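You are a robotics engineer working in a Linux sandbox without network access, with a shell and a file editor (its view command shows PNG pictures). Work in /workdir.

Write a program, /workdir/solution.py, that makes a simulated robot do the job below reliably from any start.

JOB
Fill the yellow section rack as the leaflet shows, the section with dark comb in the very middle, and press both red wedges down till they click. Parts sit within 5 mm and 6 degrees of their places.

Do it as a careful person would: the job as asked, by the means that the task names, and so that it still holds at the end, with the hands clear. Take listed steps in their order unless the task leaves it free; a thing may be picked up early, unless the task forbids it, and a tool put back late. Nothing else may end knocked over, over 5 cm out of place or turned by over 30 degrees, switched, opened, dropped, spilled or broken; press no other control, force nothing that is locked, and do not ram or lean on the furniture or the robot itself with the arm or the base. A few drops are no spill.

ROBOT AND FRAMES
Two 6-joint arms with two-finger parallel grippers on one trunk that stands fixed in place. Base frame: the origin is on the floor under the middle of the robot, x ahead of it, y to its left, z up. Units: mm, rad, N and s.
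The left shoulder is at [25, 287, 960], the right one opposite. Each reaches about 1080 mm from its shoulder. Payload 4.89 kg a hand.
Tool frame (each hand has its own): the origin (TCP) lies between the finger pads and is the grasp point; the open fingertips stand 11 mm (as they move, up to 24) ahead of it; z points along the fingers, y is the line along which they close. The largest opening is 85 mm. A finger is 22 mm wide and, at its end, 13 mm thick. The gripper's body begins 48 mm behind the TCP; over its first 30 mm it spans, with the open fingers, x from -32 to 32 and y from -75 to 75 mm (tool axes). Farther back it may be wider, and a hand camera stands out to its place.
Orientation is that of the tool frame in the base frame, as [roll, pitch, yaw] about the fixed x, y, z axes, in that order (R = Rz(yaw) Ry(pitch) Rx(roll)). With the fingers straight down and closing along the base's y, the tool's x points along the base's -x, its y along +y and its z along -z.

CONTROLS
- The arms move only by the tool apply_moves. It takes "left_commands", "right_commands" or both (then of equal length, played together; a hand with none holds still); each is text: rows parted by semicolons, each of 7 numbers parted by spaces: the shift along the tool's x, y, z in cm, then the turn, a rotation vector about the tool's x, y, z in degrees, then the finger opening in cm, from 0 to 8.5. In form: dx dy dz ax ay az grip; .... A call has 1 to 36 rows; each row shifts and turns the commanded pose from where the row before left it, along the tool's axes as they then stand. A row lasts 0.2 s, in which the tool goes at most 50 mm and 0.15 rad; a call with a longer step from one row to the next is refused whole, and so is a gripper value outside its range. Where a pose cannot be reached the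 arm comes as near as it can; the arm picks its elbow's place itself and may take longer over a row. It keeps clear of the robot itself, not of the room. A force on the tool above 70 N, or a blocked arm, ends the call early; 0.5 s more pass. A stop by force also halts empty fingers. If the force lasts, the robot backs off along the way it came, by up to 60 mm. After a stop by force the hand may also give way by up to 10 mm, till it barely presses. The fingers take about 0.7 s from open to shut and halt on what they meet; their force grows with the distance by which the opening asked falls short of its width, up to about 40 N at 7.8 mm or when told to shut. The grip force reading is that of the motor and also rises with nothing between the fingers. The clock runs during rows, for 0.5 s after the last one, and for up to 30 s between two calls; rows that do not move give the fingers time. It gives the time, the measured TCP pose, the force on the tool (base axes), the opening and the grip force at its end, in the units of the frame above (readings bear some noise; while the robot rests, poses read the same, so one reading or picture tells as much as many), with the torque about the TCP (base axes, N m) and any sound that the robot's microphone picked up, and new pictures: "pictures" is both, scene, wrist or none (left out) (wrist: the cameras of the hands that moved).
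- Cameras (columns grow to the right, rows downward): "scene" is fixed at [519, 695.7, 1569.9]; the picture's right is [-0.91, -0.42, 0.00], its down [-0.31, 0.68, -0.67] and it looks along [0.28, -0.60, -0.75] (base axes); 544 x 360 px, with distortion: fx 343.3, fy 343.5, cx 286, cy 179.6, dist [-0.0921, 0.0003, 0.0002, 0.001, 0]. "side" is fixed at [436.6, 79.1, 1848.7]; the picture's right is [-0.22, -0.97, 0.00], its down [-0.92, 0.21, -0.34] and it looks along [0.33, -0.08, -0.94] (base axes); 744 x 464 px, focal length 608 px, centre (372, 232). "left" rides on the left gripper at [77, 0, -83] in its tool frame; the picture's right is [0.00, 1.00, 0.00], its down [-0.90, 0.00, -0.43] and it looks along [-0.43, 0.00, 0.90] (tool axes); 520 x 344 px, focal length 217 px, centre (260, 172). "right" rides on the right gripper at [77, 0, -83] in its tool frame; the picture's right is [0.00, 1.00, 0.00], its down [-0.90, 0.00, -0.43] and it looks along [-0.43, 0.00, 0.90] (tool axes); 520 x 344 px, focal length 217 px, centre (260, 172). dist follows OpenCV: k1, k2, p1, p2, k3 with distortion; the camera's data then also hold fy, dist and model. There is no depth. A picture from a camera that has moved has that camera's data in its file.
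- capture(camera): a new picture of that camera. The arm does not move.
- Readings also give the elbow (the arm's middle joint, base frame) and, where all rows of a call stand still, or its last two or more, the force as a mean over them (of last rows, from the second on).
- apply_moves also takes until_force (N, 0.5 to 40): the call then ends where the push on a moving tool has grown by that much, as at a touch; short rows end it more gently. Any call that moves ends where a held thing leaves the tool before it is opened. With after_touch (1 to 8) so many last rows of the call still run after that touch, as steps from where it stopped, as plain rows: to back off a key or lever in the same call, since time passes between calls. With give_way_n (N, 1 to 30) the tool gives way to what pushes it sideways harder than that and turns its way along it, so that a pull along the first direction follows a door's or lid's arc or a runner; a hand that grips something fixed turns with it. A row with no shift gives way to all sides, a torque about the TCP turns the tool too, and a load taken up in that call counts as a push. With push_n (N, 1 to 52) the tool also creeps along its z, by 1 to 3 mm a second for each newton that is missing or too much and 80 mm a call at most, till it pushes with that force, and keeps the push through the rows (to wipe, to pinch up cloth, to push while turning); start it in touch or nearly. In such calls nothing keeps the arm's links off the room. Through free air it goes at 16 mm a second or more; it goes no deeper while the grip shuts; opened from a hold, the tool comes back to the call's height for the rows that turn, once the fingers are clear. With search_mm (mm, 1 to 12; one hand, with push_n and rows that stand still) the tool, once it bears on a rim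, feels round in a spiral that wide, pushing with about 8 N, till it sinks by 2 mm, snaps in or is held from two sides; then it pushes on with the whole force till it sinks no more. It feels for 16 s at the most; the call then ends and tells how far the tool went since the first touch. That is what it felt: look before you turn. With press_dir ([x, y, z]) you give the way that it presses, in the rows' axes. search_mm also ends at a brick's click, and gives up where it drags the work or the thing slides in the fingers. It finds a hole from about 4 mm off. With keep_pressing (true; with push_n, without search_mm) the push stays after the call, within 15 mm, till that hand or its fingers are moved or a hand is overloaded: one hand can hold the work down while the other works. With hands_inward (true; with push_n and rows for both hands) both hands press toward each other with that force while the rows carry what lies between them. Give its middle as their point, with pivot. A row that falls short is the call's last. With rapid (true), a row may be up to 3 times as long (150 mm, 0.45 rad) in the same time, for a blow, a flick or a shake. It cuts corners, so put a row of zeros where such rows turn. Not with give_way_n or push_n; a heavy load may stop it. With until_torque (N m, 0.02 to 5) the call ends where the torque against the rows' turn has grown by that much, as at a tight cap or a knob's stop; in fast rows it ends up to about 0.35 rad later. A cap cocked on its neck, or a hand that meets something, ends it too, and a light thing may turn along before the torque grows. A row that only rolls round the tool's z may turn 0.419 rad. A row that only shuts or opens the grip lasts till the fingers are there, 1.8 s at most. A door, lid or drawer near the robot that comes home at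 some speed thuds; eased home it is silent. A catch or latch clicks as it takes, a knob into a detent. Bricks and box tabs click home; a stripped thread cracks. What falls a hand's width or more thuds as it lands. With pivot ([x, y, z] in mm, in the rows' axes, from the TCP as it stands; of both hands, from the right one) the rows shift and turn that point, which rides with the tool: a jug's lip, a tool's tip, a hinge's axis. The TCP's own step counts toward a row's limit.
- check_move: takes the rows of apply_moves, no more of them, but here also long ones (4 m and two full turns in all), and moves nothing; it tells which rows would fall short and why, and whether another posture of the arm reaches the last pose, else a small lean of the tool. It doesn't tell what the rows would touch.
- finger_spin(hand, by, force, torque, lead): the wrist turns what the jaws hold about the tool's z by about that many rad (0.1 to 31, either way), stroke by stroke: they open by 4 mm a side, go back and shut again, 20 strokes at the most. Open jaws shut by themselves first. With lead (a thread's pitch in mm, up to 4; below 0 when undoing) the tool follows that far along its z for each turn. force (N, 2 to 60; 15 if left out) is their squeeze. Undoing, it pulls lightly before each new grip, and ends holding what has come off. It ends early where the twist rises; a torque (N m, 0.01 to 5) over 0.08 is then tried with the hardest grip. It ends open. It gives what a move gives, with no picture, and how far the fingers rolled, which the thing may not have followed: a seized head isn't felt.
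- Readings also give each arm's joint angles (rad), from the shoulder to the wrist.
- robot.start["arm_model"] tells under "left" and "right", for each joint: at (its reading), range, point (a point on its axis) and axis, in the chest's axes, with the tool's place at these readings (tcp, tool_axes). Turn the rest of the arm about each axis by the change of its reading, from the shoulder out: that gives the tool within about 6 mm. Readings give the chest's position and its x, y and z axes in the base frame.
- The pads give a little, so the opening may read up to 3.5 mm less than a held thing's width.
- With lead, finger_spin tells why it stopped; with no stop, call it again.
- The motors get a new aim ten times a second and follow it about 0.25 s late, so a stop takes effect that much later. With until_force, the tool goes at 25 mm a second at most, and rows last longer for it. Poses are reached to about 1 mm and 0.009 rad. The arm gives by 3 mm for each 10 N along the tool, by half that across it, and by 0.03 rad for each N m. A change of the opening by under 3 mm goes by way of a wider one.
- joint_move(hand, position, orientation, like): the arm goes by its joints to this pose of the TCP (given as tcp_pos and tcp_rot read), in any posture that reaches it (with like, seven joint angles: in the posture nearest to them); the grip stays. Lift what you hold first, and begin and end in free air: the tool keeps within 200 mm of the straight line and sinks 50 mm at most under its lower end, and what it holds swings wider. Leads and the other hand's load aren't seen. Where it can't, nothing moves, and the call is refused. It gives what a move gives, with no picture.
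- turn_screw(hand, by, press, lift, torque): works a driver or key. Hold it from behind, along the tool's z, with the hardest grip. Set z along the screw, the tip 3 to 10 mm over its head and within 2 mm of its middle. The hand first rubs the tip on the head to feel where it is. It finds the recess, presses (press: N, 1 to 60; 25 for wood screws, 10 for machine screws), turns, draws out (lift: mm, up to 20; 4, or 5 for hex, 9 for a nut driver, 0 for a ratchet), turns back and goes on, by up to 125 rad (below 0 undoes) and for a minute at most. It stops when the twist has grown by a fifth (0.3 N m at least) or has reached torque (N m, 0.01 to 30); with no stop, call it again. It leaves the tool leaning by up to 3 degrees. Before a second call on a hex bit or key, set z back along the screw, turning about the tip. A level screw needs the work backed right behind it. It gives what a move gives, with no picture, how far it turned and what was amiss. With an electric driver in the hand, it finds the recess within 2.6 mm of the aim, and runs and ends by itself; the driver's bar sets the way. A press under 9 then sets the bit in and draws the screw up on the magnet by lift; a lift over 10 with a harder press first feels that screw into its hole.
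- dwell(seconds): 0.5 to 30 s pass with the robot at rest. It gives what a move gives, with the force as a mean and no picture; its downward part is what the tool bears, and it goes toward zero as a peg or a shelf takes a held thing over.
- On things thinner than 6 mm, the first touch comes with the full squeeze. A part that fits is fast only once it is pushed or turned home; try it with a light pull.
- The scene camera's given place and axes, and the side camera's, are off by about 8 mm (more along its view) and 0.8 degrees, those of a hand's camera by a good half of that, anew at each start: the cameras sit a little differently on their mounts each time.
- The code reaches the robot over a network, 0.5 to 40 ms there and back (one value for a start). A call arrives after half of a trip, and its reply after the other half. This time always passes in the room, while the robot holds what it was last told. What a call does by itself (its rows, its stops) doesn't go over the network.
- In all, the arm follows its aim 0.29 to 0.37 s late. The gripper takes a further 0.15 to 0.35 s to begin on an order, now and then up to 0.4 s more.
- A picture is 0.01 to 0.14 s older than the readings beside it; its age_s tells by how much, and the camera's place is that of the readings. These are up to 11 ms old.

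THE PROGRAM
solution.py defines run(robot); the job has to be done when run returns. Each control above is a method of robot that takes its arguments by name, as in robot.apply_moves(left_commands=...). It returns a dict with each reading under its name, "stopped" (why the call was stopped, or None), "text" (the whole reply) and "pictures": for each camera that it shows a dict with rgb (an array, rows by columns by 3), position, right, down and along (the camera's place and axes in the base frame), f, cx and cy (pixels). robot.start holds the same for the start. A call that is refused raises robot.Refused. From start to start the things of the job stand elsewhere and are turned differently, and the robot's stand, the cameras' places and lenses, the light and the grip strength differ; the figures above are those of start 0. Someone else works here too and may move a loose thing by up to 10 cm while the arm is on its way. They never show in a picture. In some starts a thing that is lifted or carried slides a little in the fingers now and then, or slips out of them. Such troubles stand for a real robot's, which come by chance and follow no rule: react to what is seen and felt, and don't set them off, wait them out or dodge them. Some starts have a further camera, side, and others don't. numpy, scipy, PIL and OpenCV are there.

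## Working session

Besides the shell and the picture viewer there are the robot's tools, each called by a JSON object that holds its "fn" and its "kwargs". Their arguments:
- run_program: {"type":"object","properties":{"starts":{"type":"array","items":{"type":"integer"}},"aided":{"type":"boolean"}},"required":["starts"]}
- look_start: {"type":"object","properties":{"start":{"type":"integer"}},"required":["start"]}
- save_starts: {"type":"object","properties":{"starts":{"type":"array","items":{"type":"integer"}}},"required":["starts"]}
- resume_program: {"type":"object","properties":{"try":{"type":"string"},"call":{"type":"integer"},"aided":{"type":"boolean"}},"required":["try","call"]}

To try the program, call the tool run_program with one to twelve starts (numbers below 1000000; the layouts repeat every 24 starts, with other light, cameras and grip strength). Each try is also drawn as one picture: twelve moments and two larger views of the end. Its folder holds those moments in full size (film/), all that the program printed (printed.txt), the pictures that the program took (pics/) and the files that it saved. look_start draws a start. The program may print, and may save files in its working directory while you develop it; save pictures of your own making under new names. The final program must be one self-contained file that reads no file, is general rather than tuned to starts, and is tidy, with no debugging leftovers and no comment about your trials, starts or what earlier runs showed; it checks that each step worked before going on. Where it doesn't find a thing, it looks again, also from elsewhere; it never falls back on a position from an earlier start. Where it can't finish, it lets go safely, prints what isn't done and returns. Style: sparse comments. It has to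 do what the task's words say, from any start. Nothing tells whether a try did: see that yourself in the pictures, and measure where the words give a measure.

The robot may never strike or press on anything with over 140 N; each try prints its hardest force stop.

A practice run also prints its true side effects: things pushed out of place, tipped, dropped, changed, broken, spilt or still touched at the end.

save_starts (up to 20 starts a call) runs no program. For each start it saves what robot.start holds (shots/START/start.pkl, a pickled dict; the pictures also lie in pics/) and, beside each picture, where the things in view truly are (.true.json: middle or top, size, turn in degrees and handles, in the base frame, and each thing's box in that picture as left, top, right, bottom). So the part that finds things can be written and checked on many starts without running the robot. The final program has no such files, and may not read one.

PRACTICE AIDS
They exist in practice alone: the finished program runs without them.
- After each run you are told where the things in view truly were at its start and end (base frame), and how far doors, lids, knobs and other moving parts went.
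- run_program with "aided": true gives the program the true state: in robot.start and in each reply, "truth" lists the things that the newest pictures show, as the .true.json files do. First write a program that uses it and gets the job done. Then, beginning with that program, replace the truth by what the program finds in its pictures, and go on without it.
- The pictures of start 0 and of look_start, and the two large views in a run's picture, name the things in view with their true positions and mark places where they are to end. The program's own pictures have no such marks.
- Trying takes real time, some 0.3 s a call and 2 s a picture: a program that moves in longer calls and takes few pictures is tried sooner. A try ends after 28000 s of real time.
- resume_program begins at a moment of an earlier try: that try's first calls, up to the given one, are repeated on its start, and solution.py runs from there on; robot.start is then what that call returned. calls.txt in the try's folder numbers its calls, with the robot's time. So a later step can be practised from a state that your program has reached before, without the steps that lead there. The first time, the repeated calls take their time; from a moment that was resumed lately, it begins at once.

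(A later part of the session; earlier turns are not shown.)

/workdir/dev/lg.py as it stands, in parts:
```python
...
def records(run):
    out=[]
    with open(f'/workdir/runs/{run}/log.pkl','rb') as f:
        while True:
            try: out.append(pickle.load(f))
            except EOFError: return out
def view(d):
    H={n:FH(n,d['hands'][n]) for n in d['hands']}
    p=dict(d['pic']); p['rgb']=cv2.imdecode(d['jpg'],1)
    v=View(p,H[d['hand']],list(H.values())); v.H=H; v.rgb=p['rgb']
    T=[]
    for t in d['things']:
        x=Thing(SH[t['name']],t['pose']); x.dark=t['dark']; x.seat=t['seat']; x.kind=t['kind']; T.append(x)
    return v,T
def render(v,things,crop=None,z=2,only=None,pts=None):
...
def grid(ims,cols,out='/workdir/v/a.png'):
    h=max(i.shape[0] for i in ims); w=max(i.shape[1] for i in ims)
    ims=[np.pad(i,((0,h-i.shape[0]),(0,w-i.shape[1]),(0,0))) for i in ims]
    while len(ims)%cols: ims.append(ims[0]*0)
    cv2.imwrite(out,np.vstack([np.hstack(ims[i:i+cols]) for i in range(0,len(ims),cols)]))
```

```bash
cd /workdir; grep -E '^(W|P) ' runs/016_start2/printed.txt | head -34 | cut -c1-80; echo; for s in 3 6; do echo == $s; grep -E '^(hold|placed|TROUBLE|shades|calib)|heard' runs/016_start$s/printed.txt | cut -c1-200; done
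```

```text
W [-83.5  86.1  91.7] [ 0.21 -0.07 -0.17] 
W [-83.5  86.2  84.9] [ 0.13 -0.08 -0.35] 
W [-83.7  86.3  77. ] [ 0.3  -1.38 -0.2 ] 
W [-83.7  85.6  68.9] [ 1.77 -2.98  1.59] 
W [-83.6  85.7  60.6] [ 2.07 -3.12  1.69] 
W [-83.4  85.5  53. ] [ 1.61 -3.18  1.4 ] 
W [-83.2  85.4  44.8] [ 0.63 -3.16  1.22] 
W [-83.3  85.6  41.4] [ 1.36 -3.21  1.47] 
W [-83.4  85.6  39.1] [ 1.46 -3.14  0.94] 
W [-83.4  85.1  36.3] [ 1.56 -3.5   1.28] 
W [-83.3  85.4  32.7] [ 1.86 -3.41  1.63] 
W [-83.6  85.2  29.9] [ 2.32 -3.42  1.63] 
W [-83.4  85.4  26.7] [ 2.51 -3.61  1.4 ] 
W [-83.2  85.   25. ] [ 1.05 -1.64  3.33] snap
W [-83.3  85.   25. ] [ 0.07 -3.05  9.12] snap
W [-83.3  85.1  25. ] [ 1.76 -2.42  0.05] snap
W [-83.3  85.1  25. ] [ 0.55 -2.63  6.47] snap
W [-83.4  85.1  25. ] [-1.75 -1.77 13.47] snap
W [-83.3  85.1  24.6] [-2.4  -1.   18.83] snap
P [-83.6  85.1  26.7] [ 0.27 -0.07 -0.28] snap
P [-83.8  84.8  25.8] [-0.2   0.02  2.57] snap
P [-83.8  84.8  25.8] [-1.07  0.35  7.02] snap
P [-83.9  84.8  25.7] [-0.28 -1.29 11.01] snap
P [-83.8  84.8  25.7] [-3.74  1.59 17.9 ] snap
P [-83.8  84.8  25.7] [-6.35  1.18 20.38] snap
P [-83.9  84.8  25.7] [-5.3   2.37 24.34] snap
P [-83.9  84.8  25.6] [-5.62  2.7  28.7 ] snap
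P [-84.   84.7  25.6] [-7.08  2.94 33.02] snap
P [-83.9  84.5  25.6] [-8.03  3.6  37.46] snap
P [-83.8  84.4  25.6] [-8.8   3.81 41.01] snap
P [-83.9  84.3  25.6] [-7.98  1.81 45.43] snap
P [-83.7  84.3  25.6] [-11.44   1.16  50.02] snap
W [-83.2 -84.3  91.8] [ 0.06  0.25 -0.3 ] snap
W [-83.4 -83.5  84.4] [ 0.17 -0.03  0.06] snap

== 3
calibrated right <rack [722.8, 8.2, 838.0][-0.0, -0.0, 1.05] sup=0.98/1685> [-0.9, 5.3, 1.9][-0.19, 0.03, 0.06]
calibrated left <rack [721.5, 8.4, 838.0][-0.0, -0.0, 0.97] sup=0.98/1911> [-1.5, 2.1, 4.6][-0.33, 0.07, -0.02]
shades [40.2 16.1 47.7 45.8 46.1 37.1 39.6 55.3 63.2]
hold [(1.0)] [0.3, 0.0, -0.1][-0.01, 0.01, 0.0]
placed <section [784.7, 119.1, 855.1][-0.63, -0.1, 0.92] sup=0.95/110> [65.1, 109.1, 17.1][-0.63, -0.1, -0.05] [-0.5, 0.0, -0.9][-0.63, -0.1, -0.05]
hold [(0.95)] [-0.0, 0.2, -0.3][-0.19, 0.21, 0.07]
placed <section [786.9, 9.8, 855.2][-0.76, 0.06, 0.63] sup=0.97/109> [65.4, 0.1, 17.2][-0.76, 0.07, -0.35] [-0.2, -0.6, -0.8][-0.76, 0.07, -0.35]
hold [(0.9)] [1.1, -0.0, -0.2][-0.23, 0.49, -0.01]
placed <section [789.2, -99.4, 854.8][0.8, 0.11, 1.02] sup=0.98/110> [65.7, -109.2, 16.8][0.8, 0.1, 0.0] [0.1, -0.6, -1.2][0.8, 0.1, 0.0]
hold [(0.89)] [0.2, 0.6, -3.2][-2.7, -0.08, 0.02]
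hold [(0.9)] [0.1, -0.2, 1.1][1.83, -0.04, 0.02]
hold [(0.95)] [0.1, -0.2, 1.2][1.22, -0.05, 0.02]
hold [(0.91)] [0.1, -0.6, 1.0][1.84, -0.04, 0.02]
TROUBLE the separator does not go into its place
== 6
calibrated right <rack [730.9, 8.2, 838.0][-0.0, -0.0, -4.18] sup=0.99/1799> [-3.4, 1.0, -0.9][0.18, -0.19, -0.31]
calibrated left <rack [731.7, 7.7, 838.0][0.0, 0.0, -4.15] sup=0.98/1923> [-1.9, -1.3, 0.2][-0.88, 0.03, -0.43]
shades [46.1 52.7 62.5 25.6 54.2 66.8 52.  44.6 66.2]
hold [(1.0)] [-0.2, 0.2, 0.1][-0.09, -0.36, -0.15]
placed <section [805.1, 111.5, 854.5][-0.77, -1.14, -4.18] sup=1.00/116> [65.7, 108.9, 16.5][-0.73, -1.17, -0.03] [0.1, -0.2, -1.5][-0.73, -1.17, -0.03]
hold [(0.89)] [-0.4, -0.3, -0.4][-0.27, -0.04, -0.16]
placed <section [797.2, 3.7, 854.5][-0.46, 0.22, -3.87] sup=0.97/104> [65.0, 0.6, 16.5][-0.46, 0.2, 0.23] [-0.6, 0.1, -1.5][-0.46, 0.2, 0.23]
hold [(0.91)] [-0.8, 0.1, 0.2][-0.07, -0.48, 0.18]
placed <section [789.7, -105.6, 854.9][0.67, 0.02, -4.43] sup=1.00/111> [65.5, -108.9, 16.9][0.67, 0.05, -0.37] [-0.1, -0.4, -1.1][0.67, 0.05, -0.37]
hold [(0.96)] [0.1, -0.5, 0.1][0.09, -0.05, -0.02]
placed <separator [771.1, 5.0, 837.2][-0.07, -0.11, -4.03] sup=0.84/414> [39.1, 0.0, -0.8][-0.07, -0.11, 0.05] [0.2, 0.0, 0.2][-0.07, -0.11, 0.05]
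hold [(0.95)] [-0.8, -0.3, -0.3][0.36, -0.56, -0.13]
placed <section [737.5, -103.8, 854.0][-1.02, 0.13, -3.63] sup=0.62/107> [13.4, -110.6, 16.0][-1.03, 0.09, 0.41] [0.3, -1.5, -2.0][-1.03, 0.09, 0.41]
hold [(0.98)] [-1.0, -0.1, -0.4][0.38, -0.66, -0.15]
hold [(0.97)] [0.2, 0.3, 0.3][-0.76, 0.07, 0.01]
hold [(0.98)] [-0.2, 0.1, -0.0][-0.27, 0.16, -0.07]
hold [(0.96)] [0.1, 0.0, -0.1][-0.18, 0.01, -0.0]
TROUBLE a section does not go into its place
```

```bash
cd /workdir; sed -n '/^grasp/,/^placed/p' runs/016_start3/printed.txt | head -30 | cut -c1-190
```

```text
grasp left <section [658.9, 281.6, 848.0][0.0, 0.0, -5.83] sup=0.97/593> 89.2 [-0.  0. 12.] 0.0
   [31 l t=68.9 n=6  p=[657.3, 283.9, 914.4] r=[0.03, 0.16, -95.72] F=[-0.1, -0.2, 0.0] M=[0.02, -0.04, 0.0] w=53.1  ]
   [32 picture 15 left]
confirm 1 <section [658.5, 281.5, 848.0][0.0, 0.0, -5.85] sup=0.99/133>
   [33 l t=70.7 n=5  p=[659.3, 280.7, 878.6] r=[-0.06, 0.26, -95.72] F=[0.6, 0.0, 0.2] M=[0.0, -0.02, 0.0] w=53.1  ]
   [34 l t=72.8 n=7 5 p=[659.3, 281.7, 859.6] r=[0.03, 0.16, -95.72] F=[-1.0, 0.2, 0.3] M=[0.0, -0.02, 0.03] w=53.1  ]
   [35 l t=74.9 n=2  p=[659.2, 281.6, 859.8] r=[0.03, 0.16, -95.72] F=[-0.2, 0.1, 0.0] M=[0.02, 0.01, -0.02] w=42.8  ]
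   [36 l t=76.8 n=6  p=[658.9, 281.5, 884.5] r=[0.03, 0.16, -95.72] F=[0.8, -0.3, -0.5] M=[0.01, -0.02, -0.01] w=42.8  ]
   [37 l t=78.9 n=7  p=[659.3, 280.8, 988.5] r=[-0.06, 0.26, -95.72] F=[-0.1, 0.0, 0.0] M=[0.01, -0.01, -0.04] w=42.8  ]
   [38 l t=81.2 n=8  p=[781.8, 117.5, 990.4] r=[-0.07, 0.07, -89.01] F=[-0.1, 0.3, 0.5] M=[0.0, 0.01, 0.02] w=42.8  ]
   [39 picture 16 left]
confirm 1 <rack [721.7, 8.6, 838.0][0.0, 0.0, 1.01] sup=0.95/221>
hold [(1.0)] [0.3, 0.0, -0.1][-0.01, 0.01, 0.0]
   [40 l t=82.5 n=2  p=[781.6, 114.9, 981.7] r=[0.03, -0.03, -89.01] F=[-0.2, 0.4, -0.7] M=[-0.01, 0.01, 0.01] w=42.8  ]
   [41 l t=88.8 n=28 3 p=[782.0, 116.8, 869.9] r=[0.03, -0.03, -89.01] F=[-0.2, 0.0, 0.4] M=[-0.02, 0.03, 0.01] w=42.8  ]
   [42 l t=89.9 n=2  p=[785.0, 119.0, 869.7] r=[-0.07, 0.07, -88.9] F=[-1.0, 0.2, -0.8] M=[-0.03, -0.03, 0.02] w=42.8  ]
   [43 l t=91.5 n=4 2.5 p=[785.1, 118.9, 868.0] r=[0.12, 0.06, -89.01] F=[-0.2, 0.4, 1.2] M=[0.01, -0.02, -0.02] w=42.8 stopped in row 4 (left hand): the force on the tool changed by as much
   [44 l t=93.0 n=2  p=[784.8, 119.8, 867.9] r=[0.12, 0.06, -89.01] F=[0.5, -0.3, -0.2] M=[-0.01, -0.02, -0.02] w=51.5  ]
   [45 l t=94.5 n=4  p=[784.1, 118.4, 922.7] r=[0.12, 0.06, -89.01] F=[0.4, -0.5, -0.7] M=[-0.01, 0.02, -0.01] w=51.5  ]
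   [46 picture 17 left]
confirm 1 <rack [721.5, 8.9, 838.0][0.0, 0.0, 0.96] sup=0.88/304>
placed <section [784.7, 119.1, 855.1][-0.63, -0.1, 0.92] sup=0.95/110> [65.1, 109.1, 17.1][-0.63, -0.1, -0.05] [-0.5, 0.0, -0.9][-0.63, -0.1, -0.05]
grasp left <section [750.6, 277.9, 848.0][0.0, 0.0, 2.34] sup=0.94/581> 43.0 [-0.  0. 12.] 0.0
   [47 l t=96.6 n=6  p=[750.4, 278.9, 914.0] r=[0.15, 0.3, -87.58] F=[0.5, -0.3, -0.4] M=[0.03, -0.04, 0.02] w=53.8  ]
   [48 picture 18 left]
confirm 1 <section [750.5, 277.7, 848.0][0.0, 0.0, 2.39] sup=0.98/131>
   [49 l t=98.5 n=5  p=[750.1, 277.9, 879.7] r=[-0.01, -0.16, -87.58] F=[-0.2, 0.1, -0.3] M=[0.0, -0.02, -0.01] w=53.8  ]
   [50 l t=100.5 n=7 5 p=[751.5, 276.9, 859.7] r=[-0.07, -0.11, -87.58] F=[-0.3, -0.6, -0.1] M=[0.01, 0.0, 0.02] w=53.8  ]
   [51 l t=101.4 n=1  p=[751.0, 278.6, 860.3] r=[-0.01, -0.16, -87.58] F=[-0.4, 0.2, 0.9] M=[-0.04, -0.03, 0.0] w=53.8  ]
   [52 l t=103.1 n=2  p=[750.8, 278.7, 860.5] r=[-0.07, -0.11, -87.58] F=[0.5, 0.1, 0.3] M=[0.01, -0.01, -0.02] w=43.0  ]
```

```bash
cd /workdir; cat > dev/show.py <<'E'
"""show.py RUN calls [cols] [zoom] [plain]: logged pictures by picture number, with the model drawn in"""
from lg import *
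R=records(sys.argv[1]); idx=eval('list('+sys.argv[2]+')'); cols=int(sys.argv[3]) if len(sys.argv)>3 else 3; z=float(sys.argv[4]) if len(sys.argv)>4 else 1.2
ims=[]
for k in idx:
    if k>len(R): continue
    v,T=view(R[k-1]); v.rgb=np.clip(255*(v.rgb/255.)**.75,0,255).astype(np.uint8)
    a=render(v,T,z=z,only=[] if len(sys.argv)>5 else None); cv2.putText(a,f"{k} c{R[k-1]['call']} {R[k-1]['hand']}",(4,14),0,0.5,(0,255,255),1); ims.append(a)
grid(ims,cols)
E
sed -n '/^   \[5[3-9] /,/^   \[103 /p' runs/016_start3/printed.txt | cut -c1-175 | head -75; cd dev; python3 show.py 016_start3 "range(19,28)" 3 1.1
```

```text
   [53 l t=105.0 n=6  p=[750.7, 278.6, 883.3] r=[-0.07, -0.11, -87.58] F=[1.1, -0.3, 0.4] M=[0.03, 0.01, -0.02] w=43.0  ]
   [54 l t=107.1 n=7  p=[749.9, 276.8, 990.6] r=[-0.07, -0.11, -87.58] F=[0.1, 0.9, 0.1] M=[0.03, -0.01, -0.01] w=43.0  ]
   [55 l t=109.2 n=7  p=[782.3, 105.0, 991.3] r=[-0.15, -0.3, -88.9] F=[-1.0, 0.3, -0.4] M=[-0.01, -0.02, -0.01] w=43.0  ]
   [56 picture 19 left]
confirm 1 <rack [721.7, 8.4, 838.0][0.0, 0.0, 0.99] sup=0.98/251>
hold [(0.95)] [-0.0, 0.2, -0.3][-0.19, 0.21, 0.07]
   [57 l t=111.3 n=6  p=[783.2, 9.4, 989.2] r=[0.02, 0.16, -88.9] F=[-0.6, 0.2, 0.2] M=[0.01, -0.04, 0.0] w=43.0  ]
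   [58 l t=112.4 n=2  p=[783.5, 6.8, 983.2] r=[0.61, -0.16, -89.42] F=[-0.9, 0.3, 0.7] M=[-0.02, 0.0, 0.0] w=43.0  ]
   [59 l t=118.7 n=28 3 p=[785.7, 7.6, 871.9] r=[0.52, -0.07, -89.42] F=[0.5, -0.5, -0.3] M=[-0.04, -0.01, -0.03] w=43.0  ]
   [60 l t=119.7 n=2  p=[787.0, 10.6, 869.7] r=[0.43, -0.07, -89.42] F=[0.0, -0.1, -1.0] M=[-0.03, 0.07, 0.04] w=43.0  ]
   [61 l t=120.6 n=1  p=[786.7, 10.5, 870.7] r=[0.48, -0.11, -89.36] F=[0.3, 0.7, -0.7] M=[-0.01, 0.05, 0.03] w=43.0  ]
   [62 l t=122.1 n=4 2.5 p=[786.6, 10.3, 868.9] r=[0.48, -0.11, -89.36] F=[0.4, 0.8, 1.2] M=[-0.04, 0.06, 0.02] w=43.0 stopped in row 4 (left hand): the force on the tool chan
   [63 l t=124.0 n=2  p=[786.6, 10.3, 868.9] r=[0.48, -0.11, -89.36] F=[0.1, -0.3, -0.5] M=[-0.01, 0.0, 0.01] w=52.3  ]
   [64 l t=125.5 n=4  p=[785.5, 10.1, 923.4] r=[0.48, -0.11, -89.36] F=[-0.6, -0.1, -0.3] M=[-0.01, 0.0, 0.0] w=52.3  ]
   [65 picture 20 left]
confirm 1 <rack [721.6, 8.6, 838.0][0.0, 0.0, 0.98] sup=0.92/292>
placed <section [786.9, 9.8, 855.2][-0.76, 0.06, 0.63] sup=0.97/109> [65.4, 0.1, 17.2][-0.76, 0.07, -0.35] [-0.2, -0.6, -0.8][-0.76, 0.07, -0.35]
grasp right <section [662.7, -241.7, 848.0][0.0, 0.0, 9.42] sup=0.94/597> 78.7 [ 0.  0. 12.] 0.0
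   [66 l t=129.2 n=14  p=[560.7, 380.3, 1051.5] r=[-0.02, -0.17, 0.21] F=[0.7, -0.8, -0.2] M=[-0.04, -0.03, 0.02] w=52.3  ]
   [67 r t=133.1 n=16  p=[662.0, -241.4, 914.9] r=[-0.14, -0.36, 99.5] F=[0.5, 0.0, -0.2] M=[0.0, -0.02, -0.01] w=53.4  ]
   [68 picture 21 right]
confirm 1 <section [661.1, -241.0, 848.0][0.0, 0.0, 9.47] sup=0.94/126>
   [69 r t=135.0 n=5  p=[661.9, -241.5, 878.9] r=[0.25, 0.09, 99.38] F=[-0.8, 0.7, 0.9] M=[0.01, -0.04, -0.01] w=53.4  ]
   [70 r t=137.1 n=7 5 p=[661.1, -241.6, 860.3] r=[0.25, 0.09, 99.38] F=[-0.2, -0.1, 0.1] M=[0.02, 0.03, 0.01] w=53.4  ]
   [71 r t=139.4 n=2  p=[661.2, -241.6, 860.5] r=[0.25, 0.09, 99.38] F=[0.2, -0.1, 0.3] M=[0.0, -0.01, -0.01] w=43.0  ]
   [72 r t=141.3 n=6  p=[662.0, -241.2, 883.9] r=[0.25, 0.09, 99.38] F=[-0.1, 0.3, -0.8] M=[-0.04, 0.01, -0.01] w=43.0  ]
   [73 r t=143.3 n=7  p=[659.9, -239.3, 990.8] r=[0.25, 0.09, 99.38] F=[0.0, 0.1, -0.4] M=[0.02, 0.0, 0.01] w=43.0  ]
   [74 r t=145.6 n=8  p=[785.4, -99.7, 989.2] r=[0.12, 0.21, 90.79] F=[0.3, -0.3, -0.3] M=[-0.03, -0.01, 0.0] w=43.0  ]
   [75 picture 22 right]
confirm 1 <rack [721.5, 8.2, 838.0][0.0, 0.0, 0.99] sup=0.90/203>
hold [(0.9)] [1.1, -0.0, -0.2][-0.23, 0.49, -0.01]
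   [76 r t=146.9 n=2  p=[784.2, -104.6, 983.3] r=[0.34, -0.66, 90.79] F=[0.9, 0.1, -0.2] M=[0.0, -0.01, 0.02] w=43.0  ]
   [77 r t=148.8 n=6 3 p=[784.3, -104.9, 965.8] r=[0.34, -0.66, 90.79] F=[-0.4, -0.2, -0.7] M=[0.0, 0.02, -0.01] w=43.0  ]
   [78 r t=150.1 n=3  p=[783.8, -100.4, 964.2] r=[0.25, -0.57, 90.79] F=[-0.4, -0.1, -0.5] M=[-0.03, 0.03, 0.03] w=43.0  ]
   [79 r t=155.6 n=24 3 p=[785.9, -100.0, 871.1] r=[0.34, -0.66, 90.79] F=[-0.6, 0.1, 0.2] M=[-0.01, 0.0, 0.0] w=43.0  ]
   [80 r t=156.5 n=1  p=[787.0, -99.8, 871.0] r=[0.25, -0.57, 90.79] F=[0.5, -0.4, 0.7] M=[-0.01, 0.0, -0.04] w=43.0  ]
   [81 r t=157.4 n=1  p=[787.9, -100.5, 870.9] r=[0.43, -0.56, 90.9] F=[-1.2, 0.5, 0.1] M=[0.05, 0.03, 0.07] w=43.0  ]
   [82 r t=158.8 n=4 2.5 p=[787.9, -100.0, 868.1] r=[-0.16, -0.34, 90.96] F=[-0.3, -0.1, 1.5] M=[-0.03, 0.01, 0.01] w=43.0  ]
   [83 r t=160.1 n=2  p=[788.0, -100.1, 867.3] r=[-0.16, -0.34, 90.96] F=[0.2, -0.3, 1.3] M=[0.02, 0.01, -0.01] w=52.3  ]
   [84 r t=161.6 n=4  p=[787.4, -102.4, 921.5] r=[-0.16, -0.34, 90.96] F=[-0.1, -0.5, -0.2] M=[0.02, 0.01, -0.04] w=52.3  ]
   [85 picture 23 right]
confirm 1 <rack [721.5, 8.6, 838.0][0.0, 0.0, 1.02] sup=0.83/275>
placed <section [789.2, -99.4, 854.8][0.8, 0.11, 1.02] sup=0.98/110> [65.7, -109.2, 16.8][0.8, 0.1, 0.0] [0.1, -0.6, -1.2][0.8, 0.1, 0.0]
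grasp right <separator [922.9, 39.4, 835.0][0.0, 0.0, -10.59] sup=0.87/1500> 16.8 [ -0. -48.   8.] 20.0
   [86 r t=168.7 n=30  p=[913.8, -6.5, 897.6] r=[17.75, 14.7, -99.43] F=[0.3, 0.2, -0.1] M=[0.02, 0.04, 0.0] w=17.8  ]
   [87 picture 24 right]
confirm 1 <separator [922.4, 39.5, 835.0][0.0, 0.0, -10.6] sup=0.96/102>
   [88 r t=170.3 n=4  p=[912.5, -6.9, 866.1] r=[17.75, 14.7, -99.43] F=[-0.5, -0.5, 0.0] M=[0.0, -0.01, 0.0] w=17.8  ]
   [89 r t=171.2 n=1  p=[913.9, -7.5, 866.4] r=[17.8, 14.65, -99.44] F=[0.9, -0.2, 0.6] M=[0.02, 0.0, 0.02] w=17.8  ]
   [90 r t=173.5 n=8 5 p=[915.3, -9.5, 842.0] r=[17.75, 14.7, -99.43] F=[-0.6, 0.6, 0.0] M=[-0.04, -0.05, -0.01] w=17.8  ]
   [91 r t=174.5 n=2  p=[913.6, -7.9, 842.0] r=[17.75, 14.7, -99.43] F=[-0.6, -0.4, -0.4] M=[-0.02, 0.02, -0.01] w=17.8  ]
   [92 r t=176.2 n=2  p=[914.1, -7.8, 842.9] r=[17.38, 14.74, -99.41] F=[0.5, 0.5, -0.1] M=[-0.02, -0.08, 0.0] w=2.5  ]
   [93 r t=178.1 n=6  p=[913.3, -7.2, 867.4] r=[17.36, 14.77, -99.52] F=[0.4, 0.1, -0.5] M=[0.0, -0.04, -0.01] w=2.5  ]
   [94 r t=180.4 n=8  p=[908.7, -8.3, 967.0] r=[19.88, 11.51, -98.48] F=[-0.4, 0.0, -0.3] M=[-0.07, 0.02, 0.02] w=2.5  ]
   [95 r t=182.5 n=7  p=[756.1, -37.9, 967.9] r=[16.14, 16.45, -88.33] F=[0.7, -0.9, 1.0] M=[0.33, -0.03, -0.07] w=2.5  ]
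   [96 picture 25 right]
   [97 l t=184.9 n=8  p=[599.7, 162.3, 996.5] r=[-7.69, -44.34, -17.95] F=[-1.0, -0.4, -0.5] M=[-0.03, -0.03, 0.03] w=85.1  ]
   [98 picture 26 left]
confirm 2 <rack [721.5, 8.6, 838.0][0.0, 0.0, 1.02] sup=0.96/595>
hold [(0.89)] [0.2, 0.6, -3.2][-2.7, -0.08, 0.02]
   [99 r t=186.4 n=2  p=[757.3, -37.7, 965.0] r=[16.04, 17.05, -87.94] F=[0.1, 0.3, 1.2] M=[0.3, -0.06, -0.09] w=2.5  ]
   [100 r t=187.8 n=4  p=[757.3, -37.7, 965.0] r=[15.81, 17.01, -87.88] F=[1.2, -0.4, 0.9] M=[0.32, 0.0, -0.05] w=2.5  ]
   [101 r t=189.6 n=7 3 p=[758.2, -36.5, 955.0] r=[15.73, 16.81, -87.75] F=[0.9, 0.5, 0.7] M=[0.13, 0.02, 0.05] w=2.5 stopped in row 6 (right hand): the force on the tool chan
   [102 r t=191.1 n=4  p=[757.1, -36.9, 972.4] r=[15.55, 16.63, -87.77] F=[0.3, -0.1, -0.6] M=[-0.02, 0.0, -0.01] w=2.5  ]
   [103 r t=192.1 n=2  p=[757.9, -40.3, 968.0] r=[17.15, 18.34, -87.52] F=[-0.7, 0.4, -0.1] M=[-0.03, -0.02, 0.01] w=2.5  ]
```

View /workdir/v/a.png

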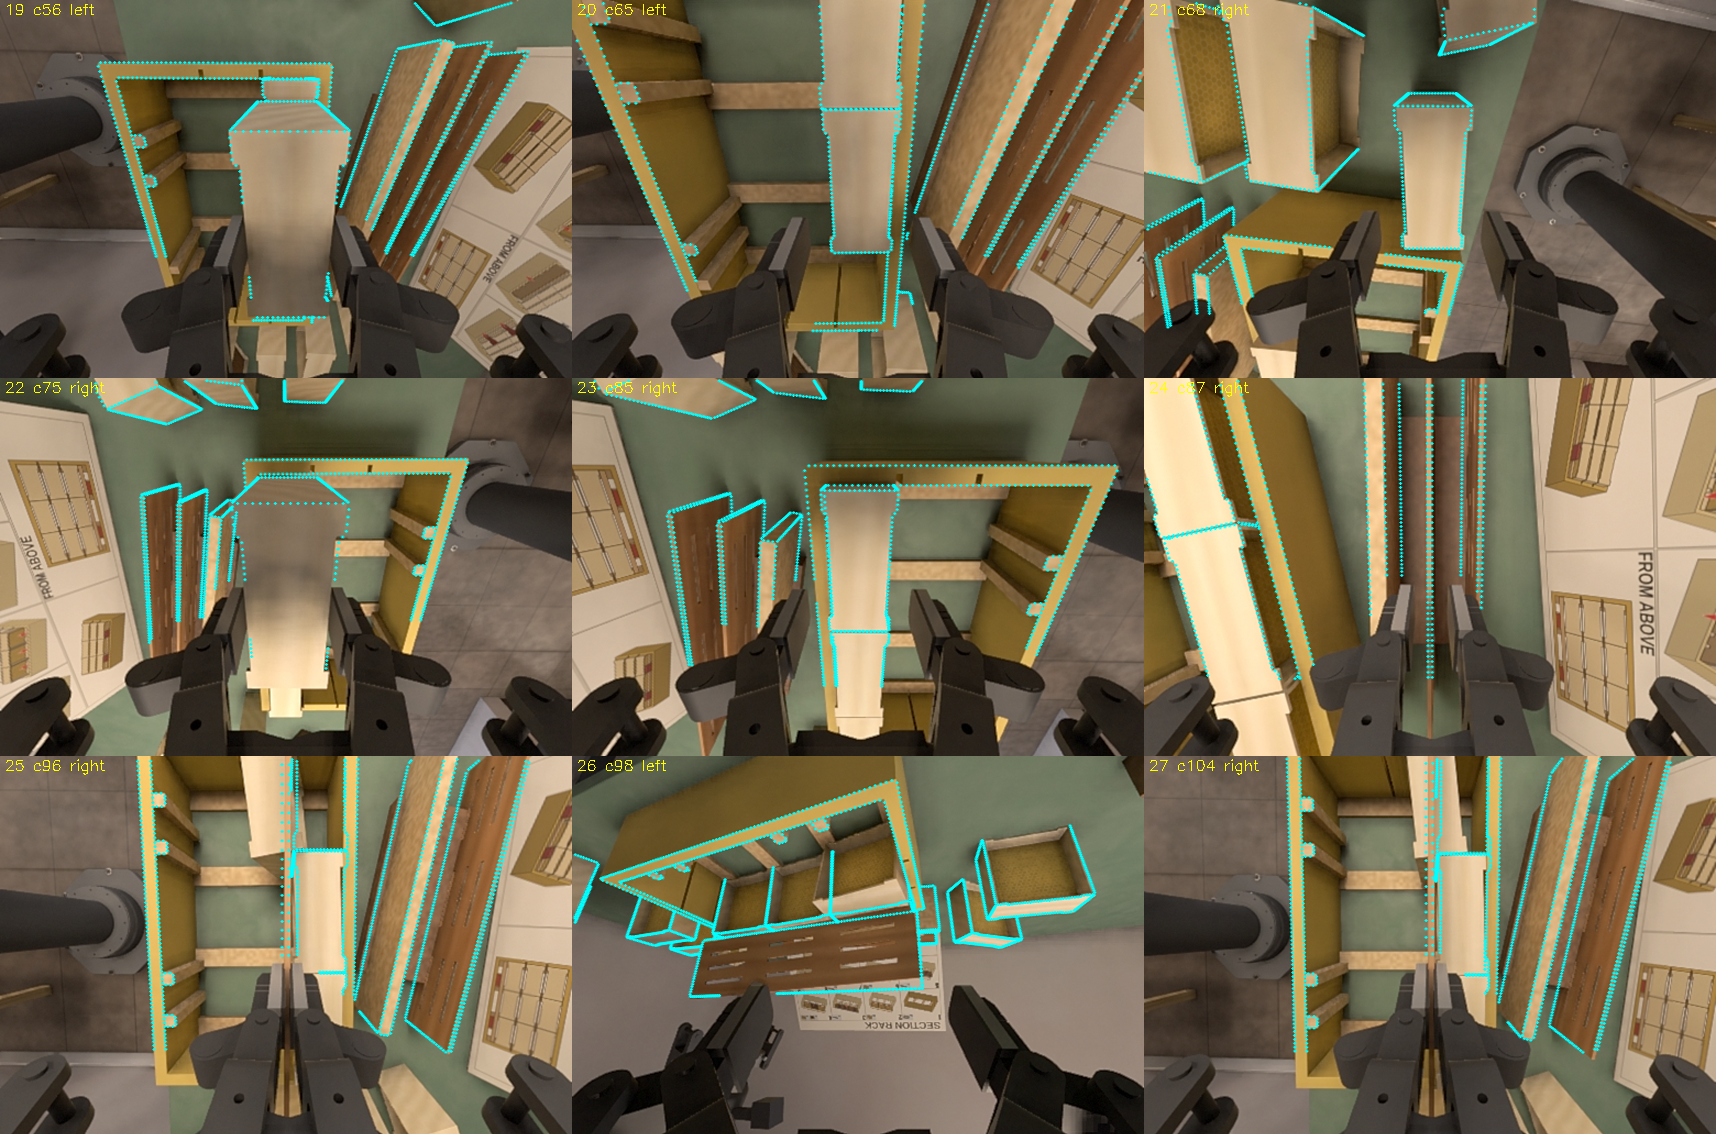

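```bash
cd /workdir; grep -n 'placed <separator' runs/016_start6/printed.txt | cut -c1-20; awk '/placed <separator/{f=1} f' runs/016_start6/printed.txt | head -32 | cut -c1-185; cd dev; python3 show.py 016_start6 "range(28,34)" 3 1.2
```

```text
205:placed <separato
placed <separator [771.1, 5.0, 837.2][-0.07, -0.11, -4.03] sup=0.84/414> [39.1, 0.0, -0.8][-0.07, -0.11, 0.05] [0.2, 0.0, 0.2][-0.07, -0.11, 0.05]
grasp right <section [730.9, -278.7, 848.0][0.0, 0.0, 2.06] sup=0.99/479> 123.9 [ 0.  0. 12.] 0.0
   [149 l t=239.6 n=14  p=[560.6, 380.3, 1051.0] r=[-0.09, 0.11, 0.02] F=[0.2, -0.4, -0.5] M=[0.03, 0.0, 0.0] w=12.0  ]
   [150 r t=243.0 n=14  p=[730.5, -278.9, 916.9] r=[-0.16, 0.2, 92.17] F=[-0.3, -0.5, -0.6] M=[0.02, -0.01, 0.01] w=53.0  ]
   [151 picture 29 right]
confirm 1 <section [731.7, -279.1, 848.0][0.0, 0.0, 2.05] sup=0.98/127>
   [152 r t=244.8 n=5  p=[731.8, -279.0, 878.4] r=[-0.16, 0.11, 92.11] F=[0.3, -0.4, -0.7] M=[0.02, -0.02, -0.01] w=53.0  ]
   [153 r t=246.8 n=7 5 p=[731.5, -278.8, 859.9] r=[-0.16, 0.11, 92.11] F=[0.2, -0.1, 0.3] M=[0.03, 0.0, -0.03] w=53.0  ]
   [154 r t=249.1 n=2  p=[731.5, -278.9, 860.0] r=[-0.16, 0.11, 92.11] F=[0.3, -0.5, 0.2] M=[0.03, -0.01, -0.03] w=42.8  ]
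   [155 r t=250.9 n=6  p=[732.0, -278.9, 883.4] r=[-0.16, 0.11, 92.11] F=[-0.4, -0.3, 0.0] M=[0.02, -0.02, -0.01] w=42.8  ]
   [156 r t=252.9 n=7  p=[732.0, -278.7, 990.8] r=[-0.16, 0.11, 92.11] F=[-0.6, 0.5, -0.1] M=[0.02, -0.01, 0.01] w=42.8  ]
   [157 r t=255.0 n=7  p=[732.9, -102.1, 990.0] r=[0.05, -0.39, 86.21] F=[-0.9, 0.1, 0.7] M=[0.0, -0.01, -0.01] w=42.8  ]
   [158 picture 30 right]
confirm 1 <rack [732.2, 7.6, 838.0][0.0, 0.0, -4.09] sup=0.88/232>
hold [(0.95)] [-0.8, -0.3, -0.3][0.36, -0.56, -0.13]
   [159 r t=256.2 n=2  p=[735.5, -98.2, 982.6] r=[-0.16, 0.88, 85.8] F=[-0.4, -0.6, -0.6] M=[0.02, -0.01, -0.03] w=42.8  ]
   [160 r t=257.1 n=1  p=[734.5, -96.1, 982.7] r=[-0.16, 0.88, 85.8] F=[0.0, -0.2, 0.6] M=[-0.03, 0.01, -0.02] w=42.8  ]
   [161 r t=262.9 n=26 3 p=[733.1, -97.3, 880.8] r=[-0.16, 0.88, 85.8] F=[0.1, 0.2, -0.6] M=[0.0, 0.04, 0.01] w=42.8  ]
   [162 r t=264.3 n=4  p=[738.8, -101.4, 880.8] r=[-0.16, 0.88, 85.8] F=[-0.3, 0.3, 0.0] M=[0.04, 0.02, -0.01] w=42.8  ]
   [163 r t=265.1 n=1  p=[738.8, -101.3, 879.8] r=[-0.16, 0.88, 85.8] F=[0.9, 0.9, -0.2] M=[0.0, 0.0, 0.01] w=42.8  ]
   [164 r t=265.9 n=1  p=[737.8, -101.3, 879.6] r=[-0.16, 0.88, 85.8] F=[-0.4, 0.2, -1.0] M=[0.05, 0.03, -0.02] w=42.8  ]
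   [165 r t=266.8 n=1  p=[737.9, -101.2, 880.6] r=[-0.16, 0.88, 85.8] F=[0.6, 0.1, 0.3] M=[0.0, -0.01, 0.0] w=42.8  ]
   [166 r t=268.0 n=2  p=[737.9, -101.2, 880.7] r=[-0.16, 0.88, 85.8] F=[-0.5, 0.5, 0.2] M=[-0.01, -0.03, -0.01] w=51.4  ]
   [167 r t=269.4 n=4  p=[738.3, -101.8, 935.4] r=[-0.16, 0.88, 85.8] F=[0.5, 0.2, 0.9] M=[-0.02, -0.03, -0.01] w=51.4  ]
   [168 picture 31 right]
confirm 1 <rack [731.9, 7.4, 838.0][0.0, 0.0, -4.04] sup=0.96/212>
placed <section [737.5, -103.8, 854.0][-1.02, 0.13, -3.63] sup=0.62/107> [13.4, -110.6, 16.0][-1.03, 0.09, 0.41] [0.3, -1.5, -2.0][-1.03, 0.09, 0.41]
grasp right <section* [715.3, -420.3, 848.0][0.0, 0.0, -15.9] sup=0.96/423> 70.2 [ 0.  0. 12.] 0.0
   [169 r t=272.7 n=9  p=[714.8, -421.3, 915.8] r=[0.1, 0.23, 74.4] F=[0.0, -0.6, 0.7] M=[0.0, -0.02, -0.01] w=53.1  ]
   [170 picture 32 right]
confirm 1 <section* [716.2, -420.7, 848.0][0.0, 0.0, -15.8] sup=0.98/131>
   [171 r t=274.5 n=5  p=[716.5, -419.8, 877.3] r=[-0.18, -0.13, 73.89] F=[0.0, -0.4, -0.7] M=[0.02, 0.01, 0.0] w=53.1  ]
```

View /workdir/v/a.png

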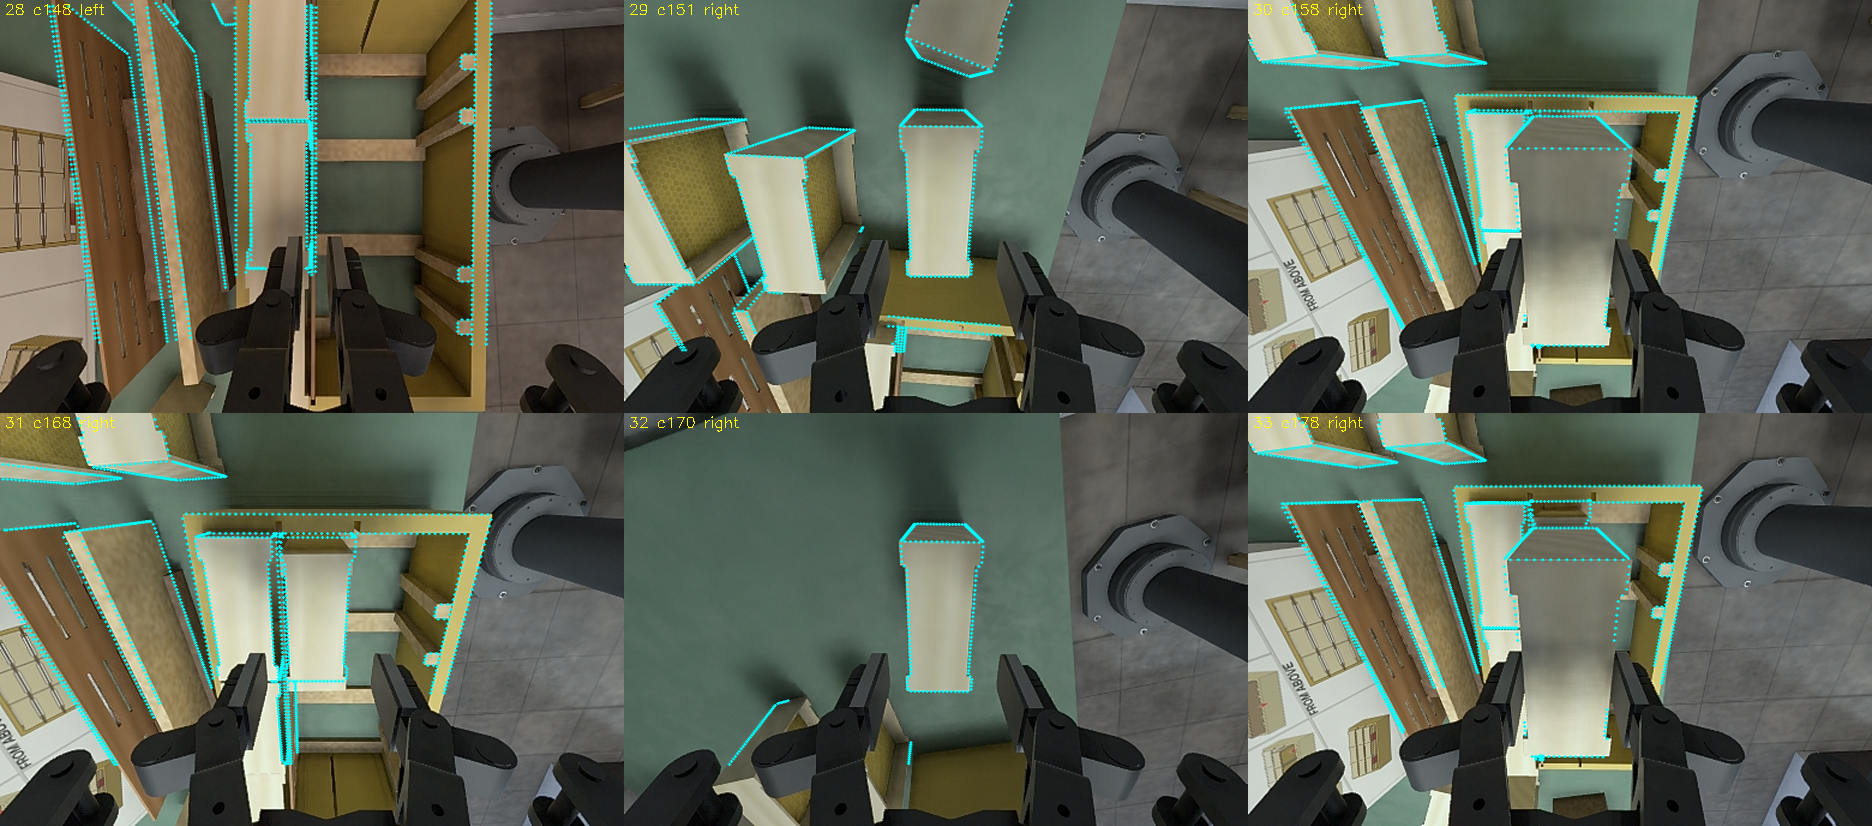

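```bash
cd /workdir; awk '/^grasp.*separator/{f=1} f' runs/016_start11/printed.txt | grep -v 'n=4  p' | head -78 | cut -c1-170; cd dev; python3 show.py 016_start11 "list(range(25,36))+[37]" 4 0.95
```

```text
grasp right <separator [939.0, 20.8, 835.0][0.0, 0.0, -10.13] sup=0.90/1454> 14.2 [ -0. -40.   7.] 25.0
   [94 r t=183.7 n=30  p=[930.2, -17.1, 898.1] r=[22.4, 17.87, -97.98] F=[-0.2, 0.4, -0.9] M=[-0.02, 0.04, 0.05] w=18.0  ]
   [95 picture 25 right]
confirm 1 <separator [938.7, 18.9, 835.0][0.0, 0.0, -10.08] sup=1.00/178>
   [97 r t=186.5 n=2  p=[931.3, -20.1, 865.1] r=[21.62, 18.62, -98.1] F=[0.6, 0.2, -0.3] M=[0.01, -0.01, -0.01] w=18.0  ]
   [98 r t=188.8 n=8 5 p=[931.6, -19.8, 841.7] r=[21.72, 18.7, -98.09] F=[0.7, 0.0, 1.5] M=[-0.02, -0.02, 0.02] w=18.0  ]
   [99 r t=190.2 n=2  p=[932.2, -20.3, 841.9] r=[21.94, 18.45, -98.21] F=[3.2, -1.3, -0.2] M=[-0.01, -0.14, -0.07] w=3.4  ]
   [100 r t=192.1 n=6  p=[932.3, -20.8, 865.4] r=[21.73, 18.51, -98.24] F=[-0.6, -0.7, -0.1] M=[-0.05, 0.0, 0.01] w=2.8  ]
   [101 r t=194.4 n=8  p=[927.2, -19.2, 967.4] r=[24.16, 15.38, -97.5] F=[-0.2, 0.2, -0.4] M=[-0.05, 0.0, 0.04] w=2.8  ]
   [102 r t=196.7 n=8  p=[746.6, -38.1, 964.0] r=[19.96, 19.71, -87.79] F=[-0.3, 0.1, -0.9] M=[-0.05, 0.0, 0.0] w=2.8  ]
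   [103 picture 26 right]
   [104 l t=199.1 n=8  p=[590.0, 159.0, 997.0] r=[-7.67, -44.41, -18.52] F=[-0.1, 0.2, -0.1] M=[0.01, 0.02, 0.02] w=85.1  ]
   [105 picture 27 left]
confirm 2 <rack [710.5, 3.7, 838.0][0.0, 0.0, 0.56] sup=0.93/689>
hold [(0.92)] [0.1, 1.3, -0.3][-0.14, -0.06, 0.01]
   [106 r t=200.6 n=2  p=[745.1, -32.5, 964.7] r=[18.28, 18.68, -87.79] F=[-0.1, 0.0, -0.3] M=[-0.03, 0.01, 0.0] w=2.8  ]
   [107 r t=201.6 n=2  p=[746.4, -33.7, 964.3] r=[18.28, 18.68, -87.79] F=[0.1, 0.1, -0.4] M=[0.0, 0.0, -0.01] w=2.8  ]
   [109 r t=205.2 n=7 3 p=[744.6, -33.2, 944.8] r=[18.5, 18.91, -87.76] F=[0.7, -0.8, 0.3] M=[0.18, -0.01, -0.04] w=2.8  ]
   [111 r t=207.6 n=1  p=[751.9, -34.4, 941.4] r=[18.39, 18.83, -87.66] F=[-0.3, 0.8, -0.3] M=[0.11, 0.03, 0.03] w=2.8  ]
   [112 r t=208.5 n=1  p=[750.6, -34.4, 941.5] r=[18.41, 18.82, -87.77] F=[-0.3, 0.2, -0.1] M=[0.07, 0.05, 0.01] w=2.8  ]
feel 0.47 [ 38.88 168.23   1.62]
   [114 r t=211.0 n=2  p=[750.6, -34.3, 940.4] r=[18.5, 18.91, -87.76] F=[0.2, -0.1, 0.3] M=[0.19, -0.01, 0.01] w=2.8  ]
feel 0.85 [ 38.53 168.53   0.82]
   [116 r t=213.6 n=2  p=[751.5, -34.4, 939.7] r=[18.28, 18.86, -87.75] F=[-0.3, -0.9, 0.5] M=[0.17, 0.03, -0.01] w=2.8  ]
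feel 0.55 [ 39.43 168.12  -0.29]
   [118 r t=216.2 n=2  p=[751.6, -34.7, 937.8] r=[18.28, 18.86, -87.75] F=[-0.2, -0.9, 1.2] M=[0.19, 0.05, 0.02] w=2.8  ]
feel 1.0 [ 39.52 167.92  -2.19]
   [120 r t=218.8 n=2  p=[752.3, -34.5, 937.8] r=[18.12, 18.84, -87.86] F=[-0.7, 0.9, 0.4] M=[0.12, 0.08, -0.05] w=3.3  ]
feel 0.61 [ 40.29 167.81  -2.6 ]
   [122 r t=221.3 n=2  p=[751.4, -34.5, 938.0] r=[18.1, 18.68, -87.78] F=[0.6, -0.2, 0.1] M=[0.0, 0.04, 0.02] w=2.5  ]
feel 0.42 [ 39.33 167.71  -2.82]
   [124 r t=223.9 n=2  p=[751.3, -34.4, 936.0] r=[18.3, 18.84, -87.87] F=[0.1, -0.7, 0.6] M=[0.16, 0.0, 0.01] w=2.5  ]
feel 0.75 [ 39.23 168.22  -4.09]
   [126 r t=226.5 n=2  p=[750.4, -34.3, 936.1] r=[18.19, 18.77, -87.77] F=[0.4, 0.6, 1.3] M=[0.09, -0.01, -0.01] w=2.5  ]
feel 0.58 [ 38.43 168.02  -4.3 ]
   [128 r t=229.2 n=3  p=[749.6, -35.0, 933.2] r=[18.37, 18.77, -87.78] F=[0.6, -0.1, 1.0] M=[0.18, -0.03, 0.01] w=2.5  ]
   [129 r t=230.1 n=1  p=[748.5, -33.7, 932.3] r=[18.21, 18.75, -87.88] F=[-0.4, 0.0, 0.8] M=[0.13, -0.04, -0.01] w=2.5  ]
   [130 r t=231.0 n=1  p=[749.9, -32.9, 931.5] r=[18.19, 18.77, -87.77] F=[0.7, -0.9, -0.4] M=[0.1, -0.01, 0.0] w=2.5  ]
   [131 r t=231.9 n=1  p=[749.6, -33.9, 932.5] r=[18.05, 18.63, -87.79] F=[-0.4, -0.3, -0.3] M=[0.01, -0.02, 0.01] w=2.5  ]
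   [132 r t=232.8 n=1  p=[748.7, -33.6, 931.4] r=[18.19, 18.77, -87.77] F=[0.7, -0.4, 0.6] M=[0.11, 0.02, -0.05] w=2.5  ]
feel -0.06 [  38.3  -168.1     1.15]
   [134 r t=235.4 n=2  p=[749.6, -34.2, 929.6] r=[18.28, 18.86, -87.75] F=[0.3, -0.4, 0.3] M=[0.15, 0.01, 0.03] w=2.5  ]
feel -0.35 [  39.19 -168.42   -0.81]
   [136 r t=237.9 n=2  p=[749.6, -34.6, 928.1] r=[18.28, 18.86, -87.75] F=[-0.5, -0.2, 0.6] M=[0.15, 0.02, 0.01] w=2.5  ]
feel -0.47 [  39.09 -168.62   -2.41]
   [138 r t=240.5 n=2  p=[749.4, -35.4, 927.2] r=[18.28, 18.86, -87.75] F=[0.5, -0.1, 0.1] M=[0.18, 0.02, 0.02] w=2.5  ]
feel -0.6 [  39.08 -169.72   -3.21]
   [140 r t=243.1 n=2  p=[749.6, -34.6, 926.1] r=[18.28, 18.86, -87.75] F=[-0.3, -1.2, 0.5] M=[0.16, 0.0, -0.01] w=2.5  ]
feel -0.61 [  39.29 -168.82   -4.41]
   [142 r t=246.2 n=5 5 p=[749.3, -36.7, 917.1] r=[19.6, 19.88, -87.78] F=[-0.9, -0.4, 0.7] M=[0.13, 0.03, 0.02] w=2.5  ]
   [143 r t=248.7 n=9 5 p=[749.2, -36.4, 883.5] r=[19.67, 19.91, -87.83] F=[-0.2, -0.5, 0.6] M=[0.16, 0.03, 0.04] w=2.5  ]
   [144 r t=250.2 n=2  p=[749.2, -36.4, 883.5] r=[19.67, 19.91, -87.83] F=[-0.5, 0.3, 0.6] M=[-0.01, 0.03, -0.01] w=12.0  ]
   [146 picture 28 left]
   [147 picture 29 right]
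confirm 2 <rack [710.5, 3.5, 838.0][0.0, 0.0, 0.58] sup=0.93/594>
placed <separator [751.9, 5.4, 840.6][0.21, 0.02, -0.31] sup=0.45/419> [41.5, 1.5, 2.6][0.21, 0.02, -0.89] [2.6, 1.5, 3.6][0.21, 0.02, -0.89]
grasp right <section [726.8, -258.8, 848.0][0.0, 0.0, 3.24] sup=0.92/630> 136.0 [ 0.  0. 12.] 0.0
   [148 l t=254.4 n=8  p=[559.7, 379.1, 1051.8] r=[-0.02, -0.23, 0.26] F=[-0.2, 0.3, 0.1] M=[0.04, -0.01, 0.01] w=85.1  ]
   [149 r t=260.7 n=28  p=[727.6, -258.0, 914.5] r=[0.15, 0.35, 93.08] F=[0.0, -0.4, 0.8] M=[0.01, -0.03, -0.02] w=53.8  ]
   [150 picture 30 right]
confirm 1 <section [727.8, -259.7, 848.0][0.0, 0.0, 3.18] sup=0.97/136>
   [151 r t=262.6 n=5  p=[727.5, -259.6, 879.1] r=[0.07, -0.39, 93.08] F=[0.7, -0.2, 0.7] M=[-0.02, 0.01, 0.01] w=53.8  ]
   [152 r t=264.7 n=7 5 p=[728.2, -258.8, 858.7] r=[0.07, -0.39, 93.08] F=[-0.2, -0.1, -0.9] M=[-0.01, 0.04, -0.01] w=53.8  ]
   [153 r t=265.6 n=1  p=[728.2, -260.0, 859.8] r=[0.07, -0.39, 93.08] F=[0.0, -0.8, 0.1] M=[0.01, -0.05, 0.04] w=53.8  ]
   [154 r t=267.9 n=2  p=[728.2, -259.9, 860.0] r=[0.07, -0.39, 93.08] F=[0.2, 0.0, -0.4] M=[0.01, 0.0, 0.01] w=42.5  ]
   [155 r t=269.8 n=6  p=[727.5, -259.9, 884.5] r=[0.07, -0.39, 93.08] F=[0.1, 0.5, 0.4] M=[0.02, -0.04, 0.0] w=42.5  ]
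   [156 r t=271.9 n=7  p=[728.6, -259.3, 991.4] r=[0.07, -0.39, 93.08] F=[-0.8, 0.9, -0.6] M=[-0.04, 0.01, -0.02] w=42.5  ]
   [157 r t=274.0 n=7  p=[720.8, -108.5, 987.8] r=[0.07, -0.39, 90.73] F=[0.1, 0.0, -0.2] M=[0.02, 0.02, -0.03] w=42.5  ]
   [158 picture 31 right]
confirm 1 <rack [710.6, 3.5, 838.0][0.0, 0.0, 0.49] sup=0.90/261>
hold [(0.93)] [-1.1, 0.1, 0.2][0.16, -0.26, -0.13]
   [159 r t=275.3 n=2  p=[722.2, -101.2, 981.2] r=[0.07, -0.39, 90.73] F=[0.6, 0.4, -0.7] M=[-0.01, -0.01, -0.01] w=42.5  ]
   [160 r t=281.2 n=26 3 p=[721.4, -99.5, 881.5] r=[0.07, -0.39, 90.73] F=[0.8, 0.4, 0.1] M=[0.02, 0.02, -0.01] w=42.5  ]
   [162 r t=283.9 n=2  p=[726.0, -105.5, 880.4] r=[-0.02, -0.02, 90.27] F=[-0.1, -0.3, -0.1] M=[0.02, -0.02, -0.01] w=51.8  ]
   [164 picture 32 right]
confirm 1 <rack [710.4, 3.4, 838.0][0.0, 0.0, 0.52] sup=0.96/220>
placed <section [725.2, -105.8, 855.4][0.85, 0.39, 0.43] sup=0.99/111> [13.8, -109.3, 17.4][0.85, 0.39, -0.09] [0.7, -0.2, -0.6][0.85, 0.39, -0.09]
grasp right <section* [744.1, -414.1, 848.0][0.0, 0.0, 26.49] sup=0.92/467> 88.1 [ 0.  0. 12.] 0.0
```

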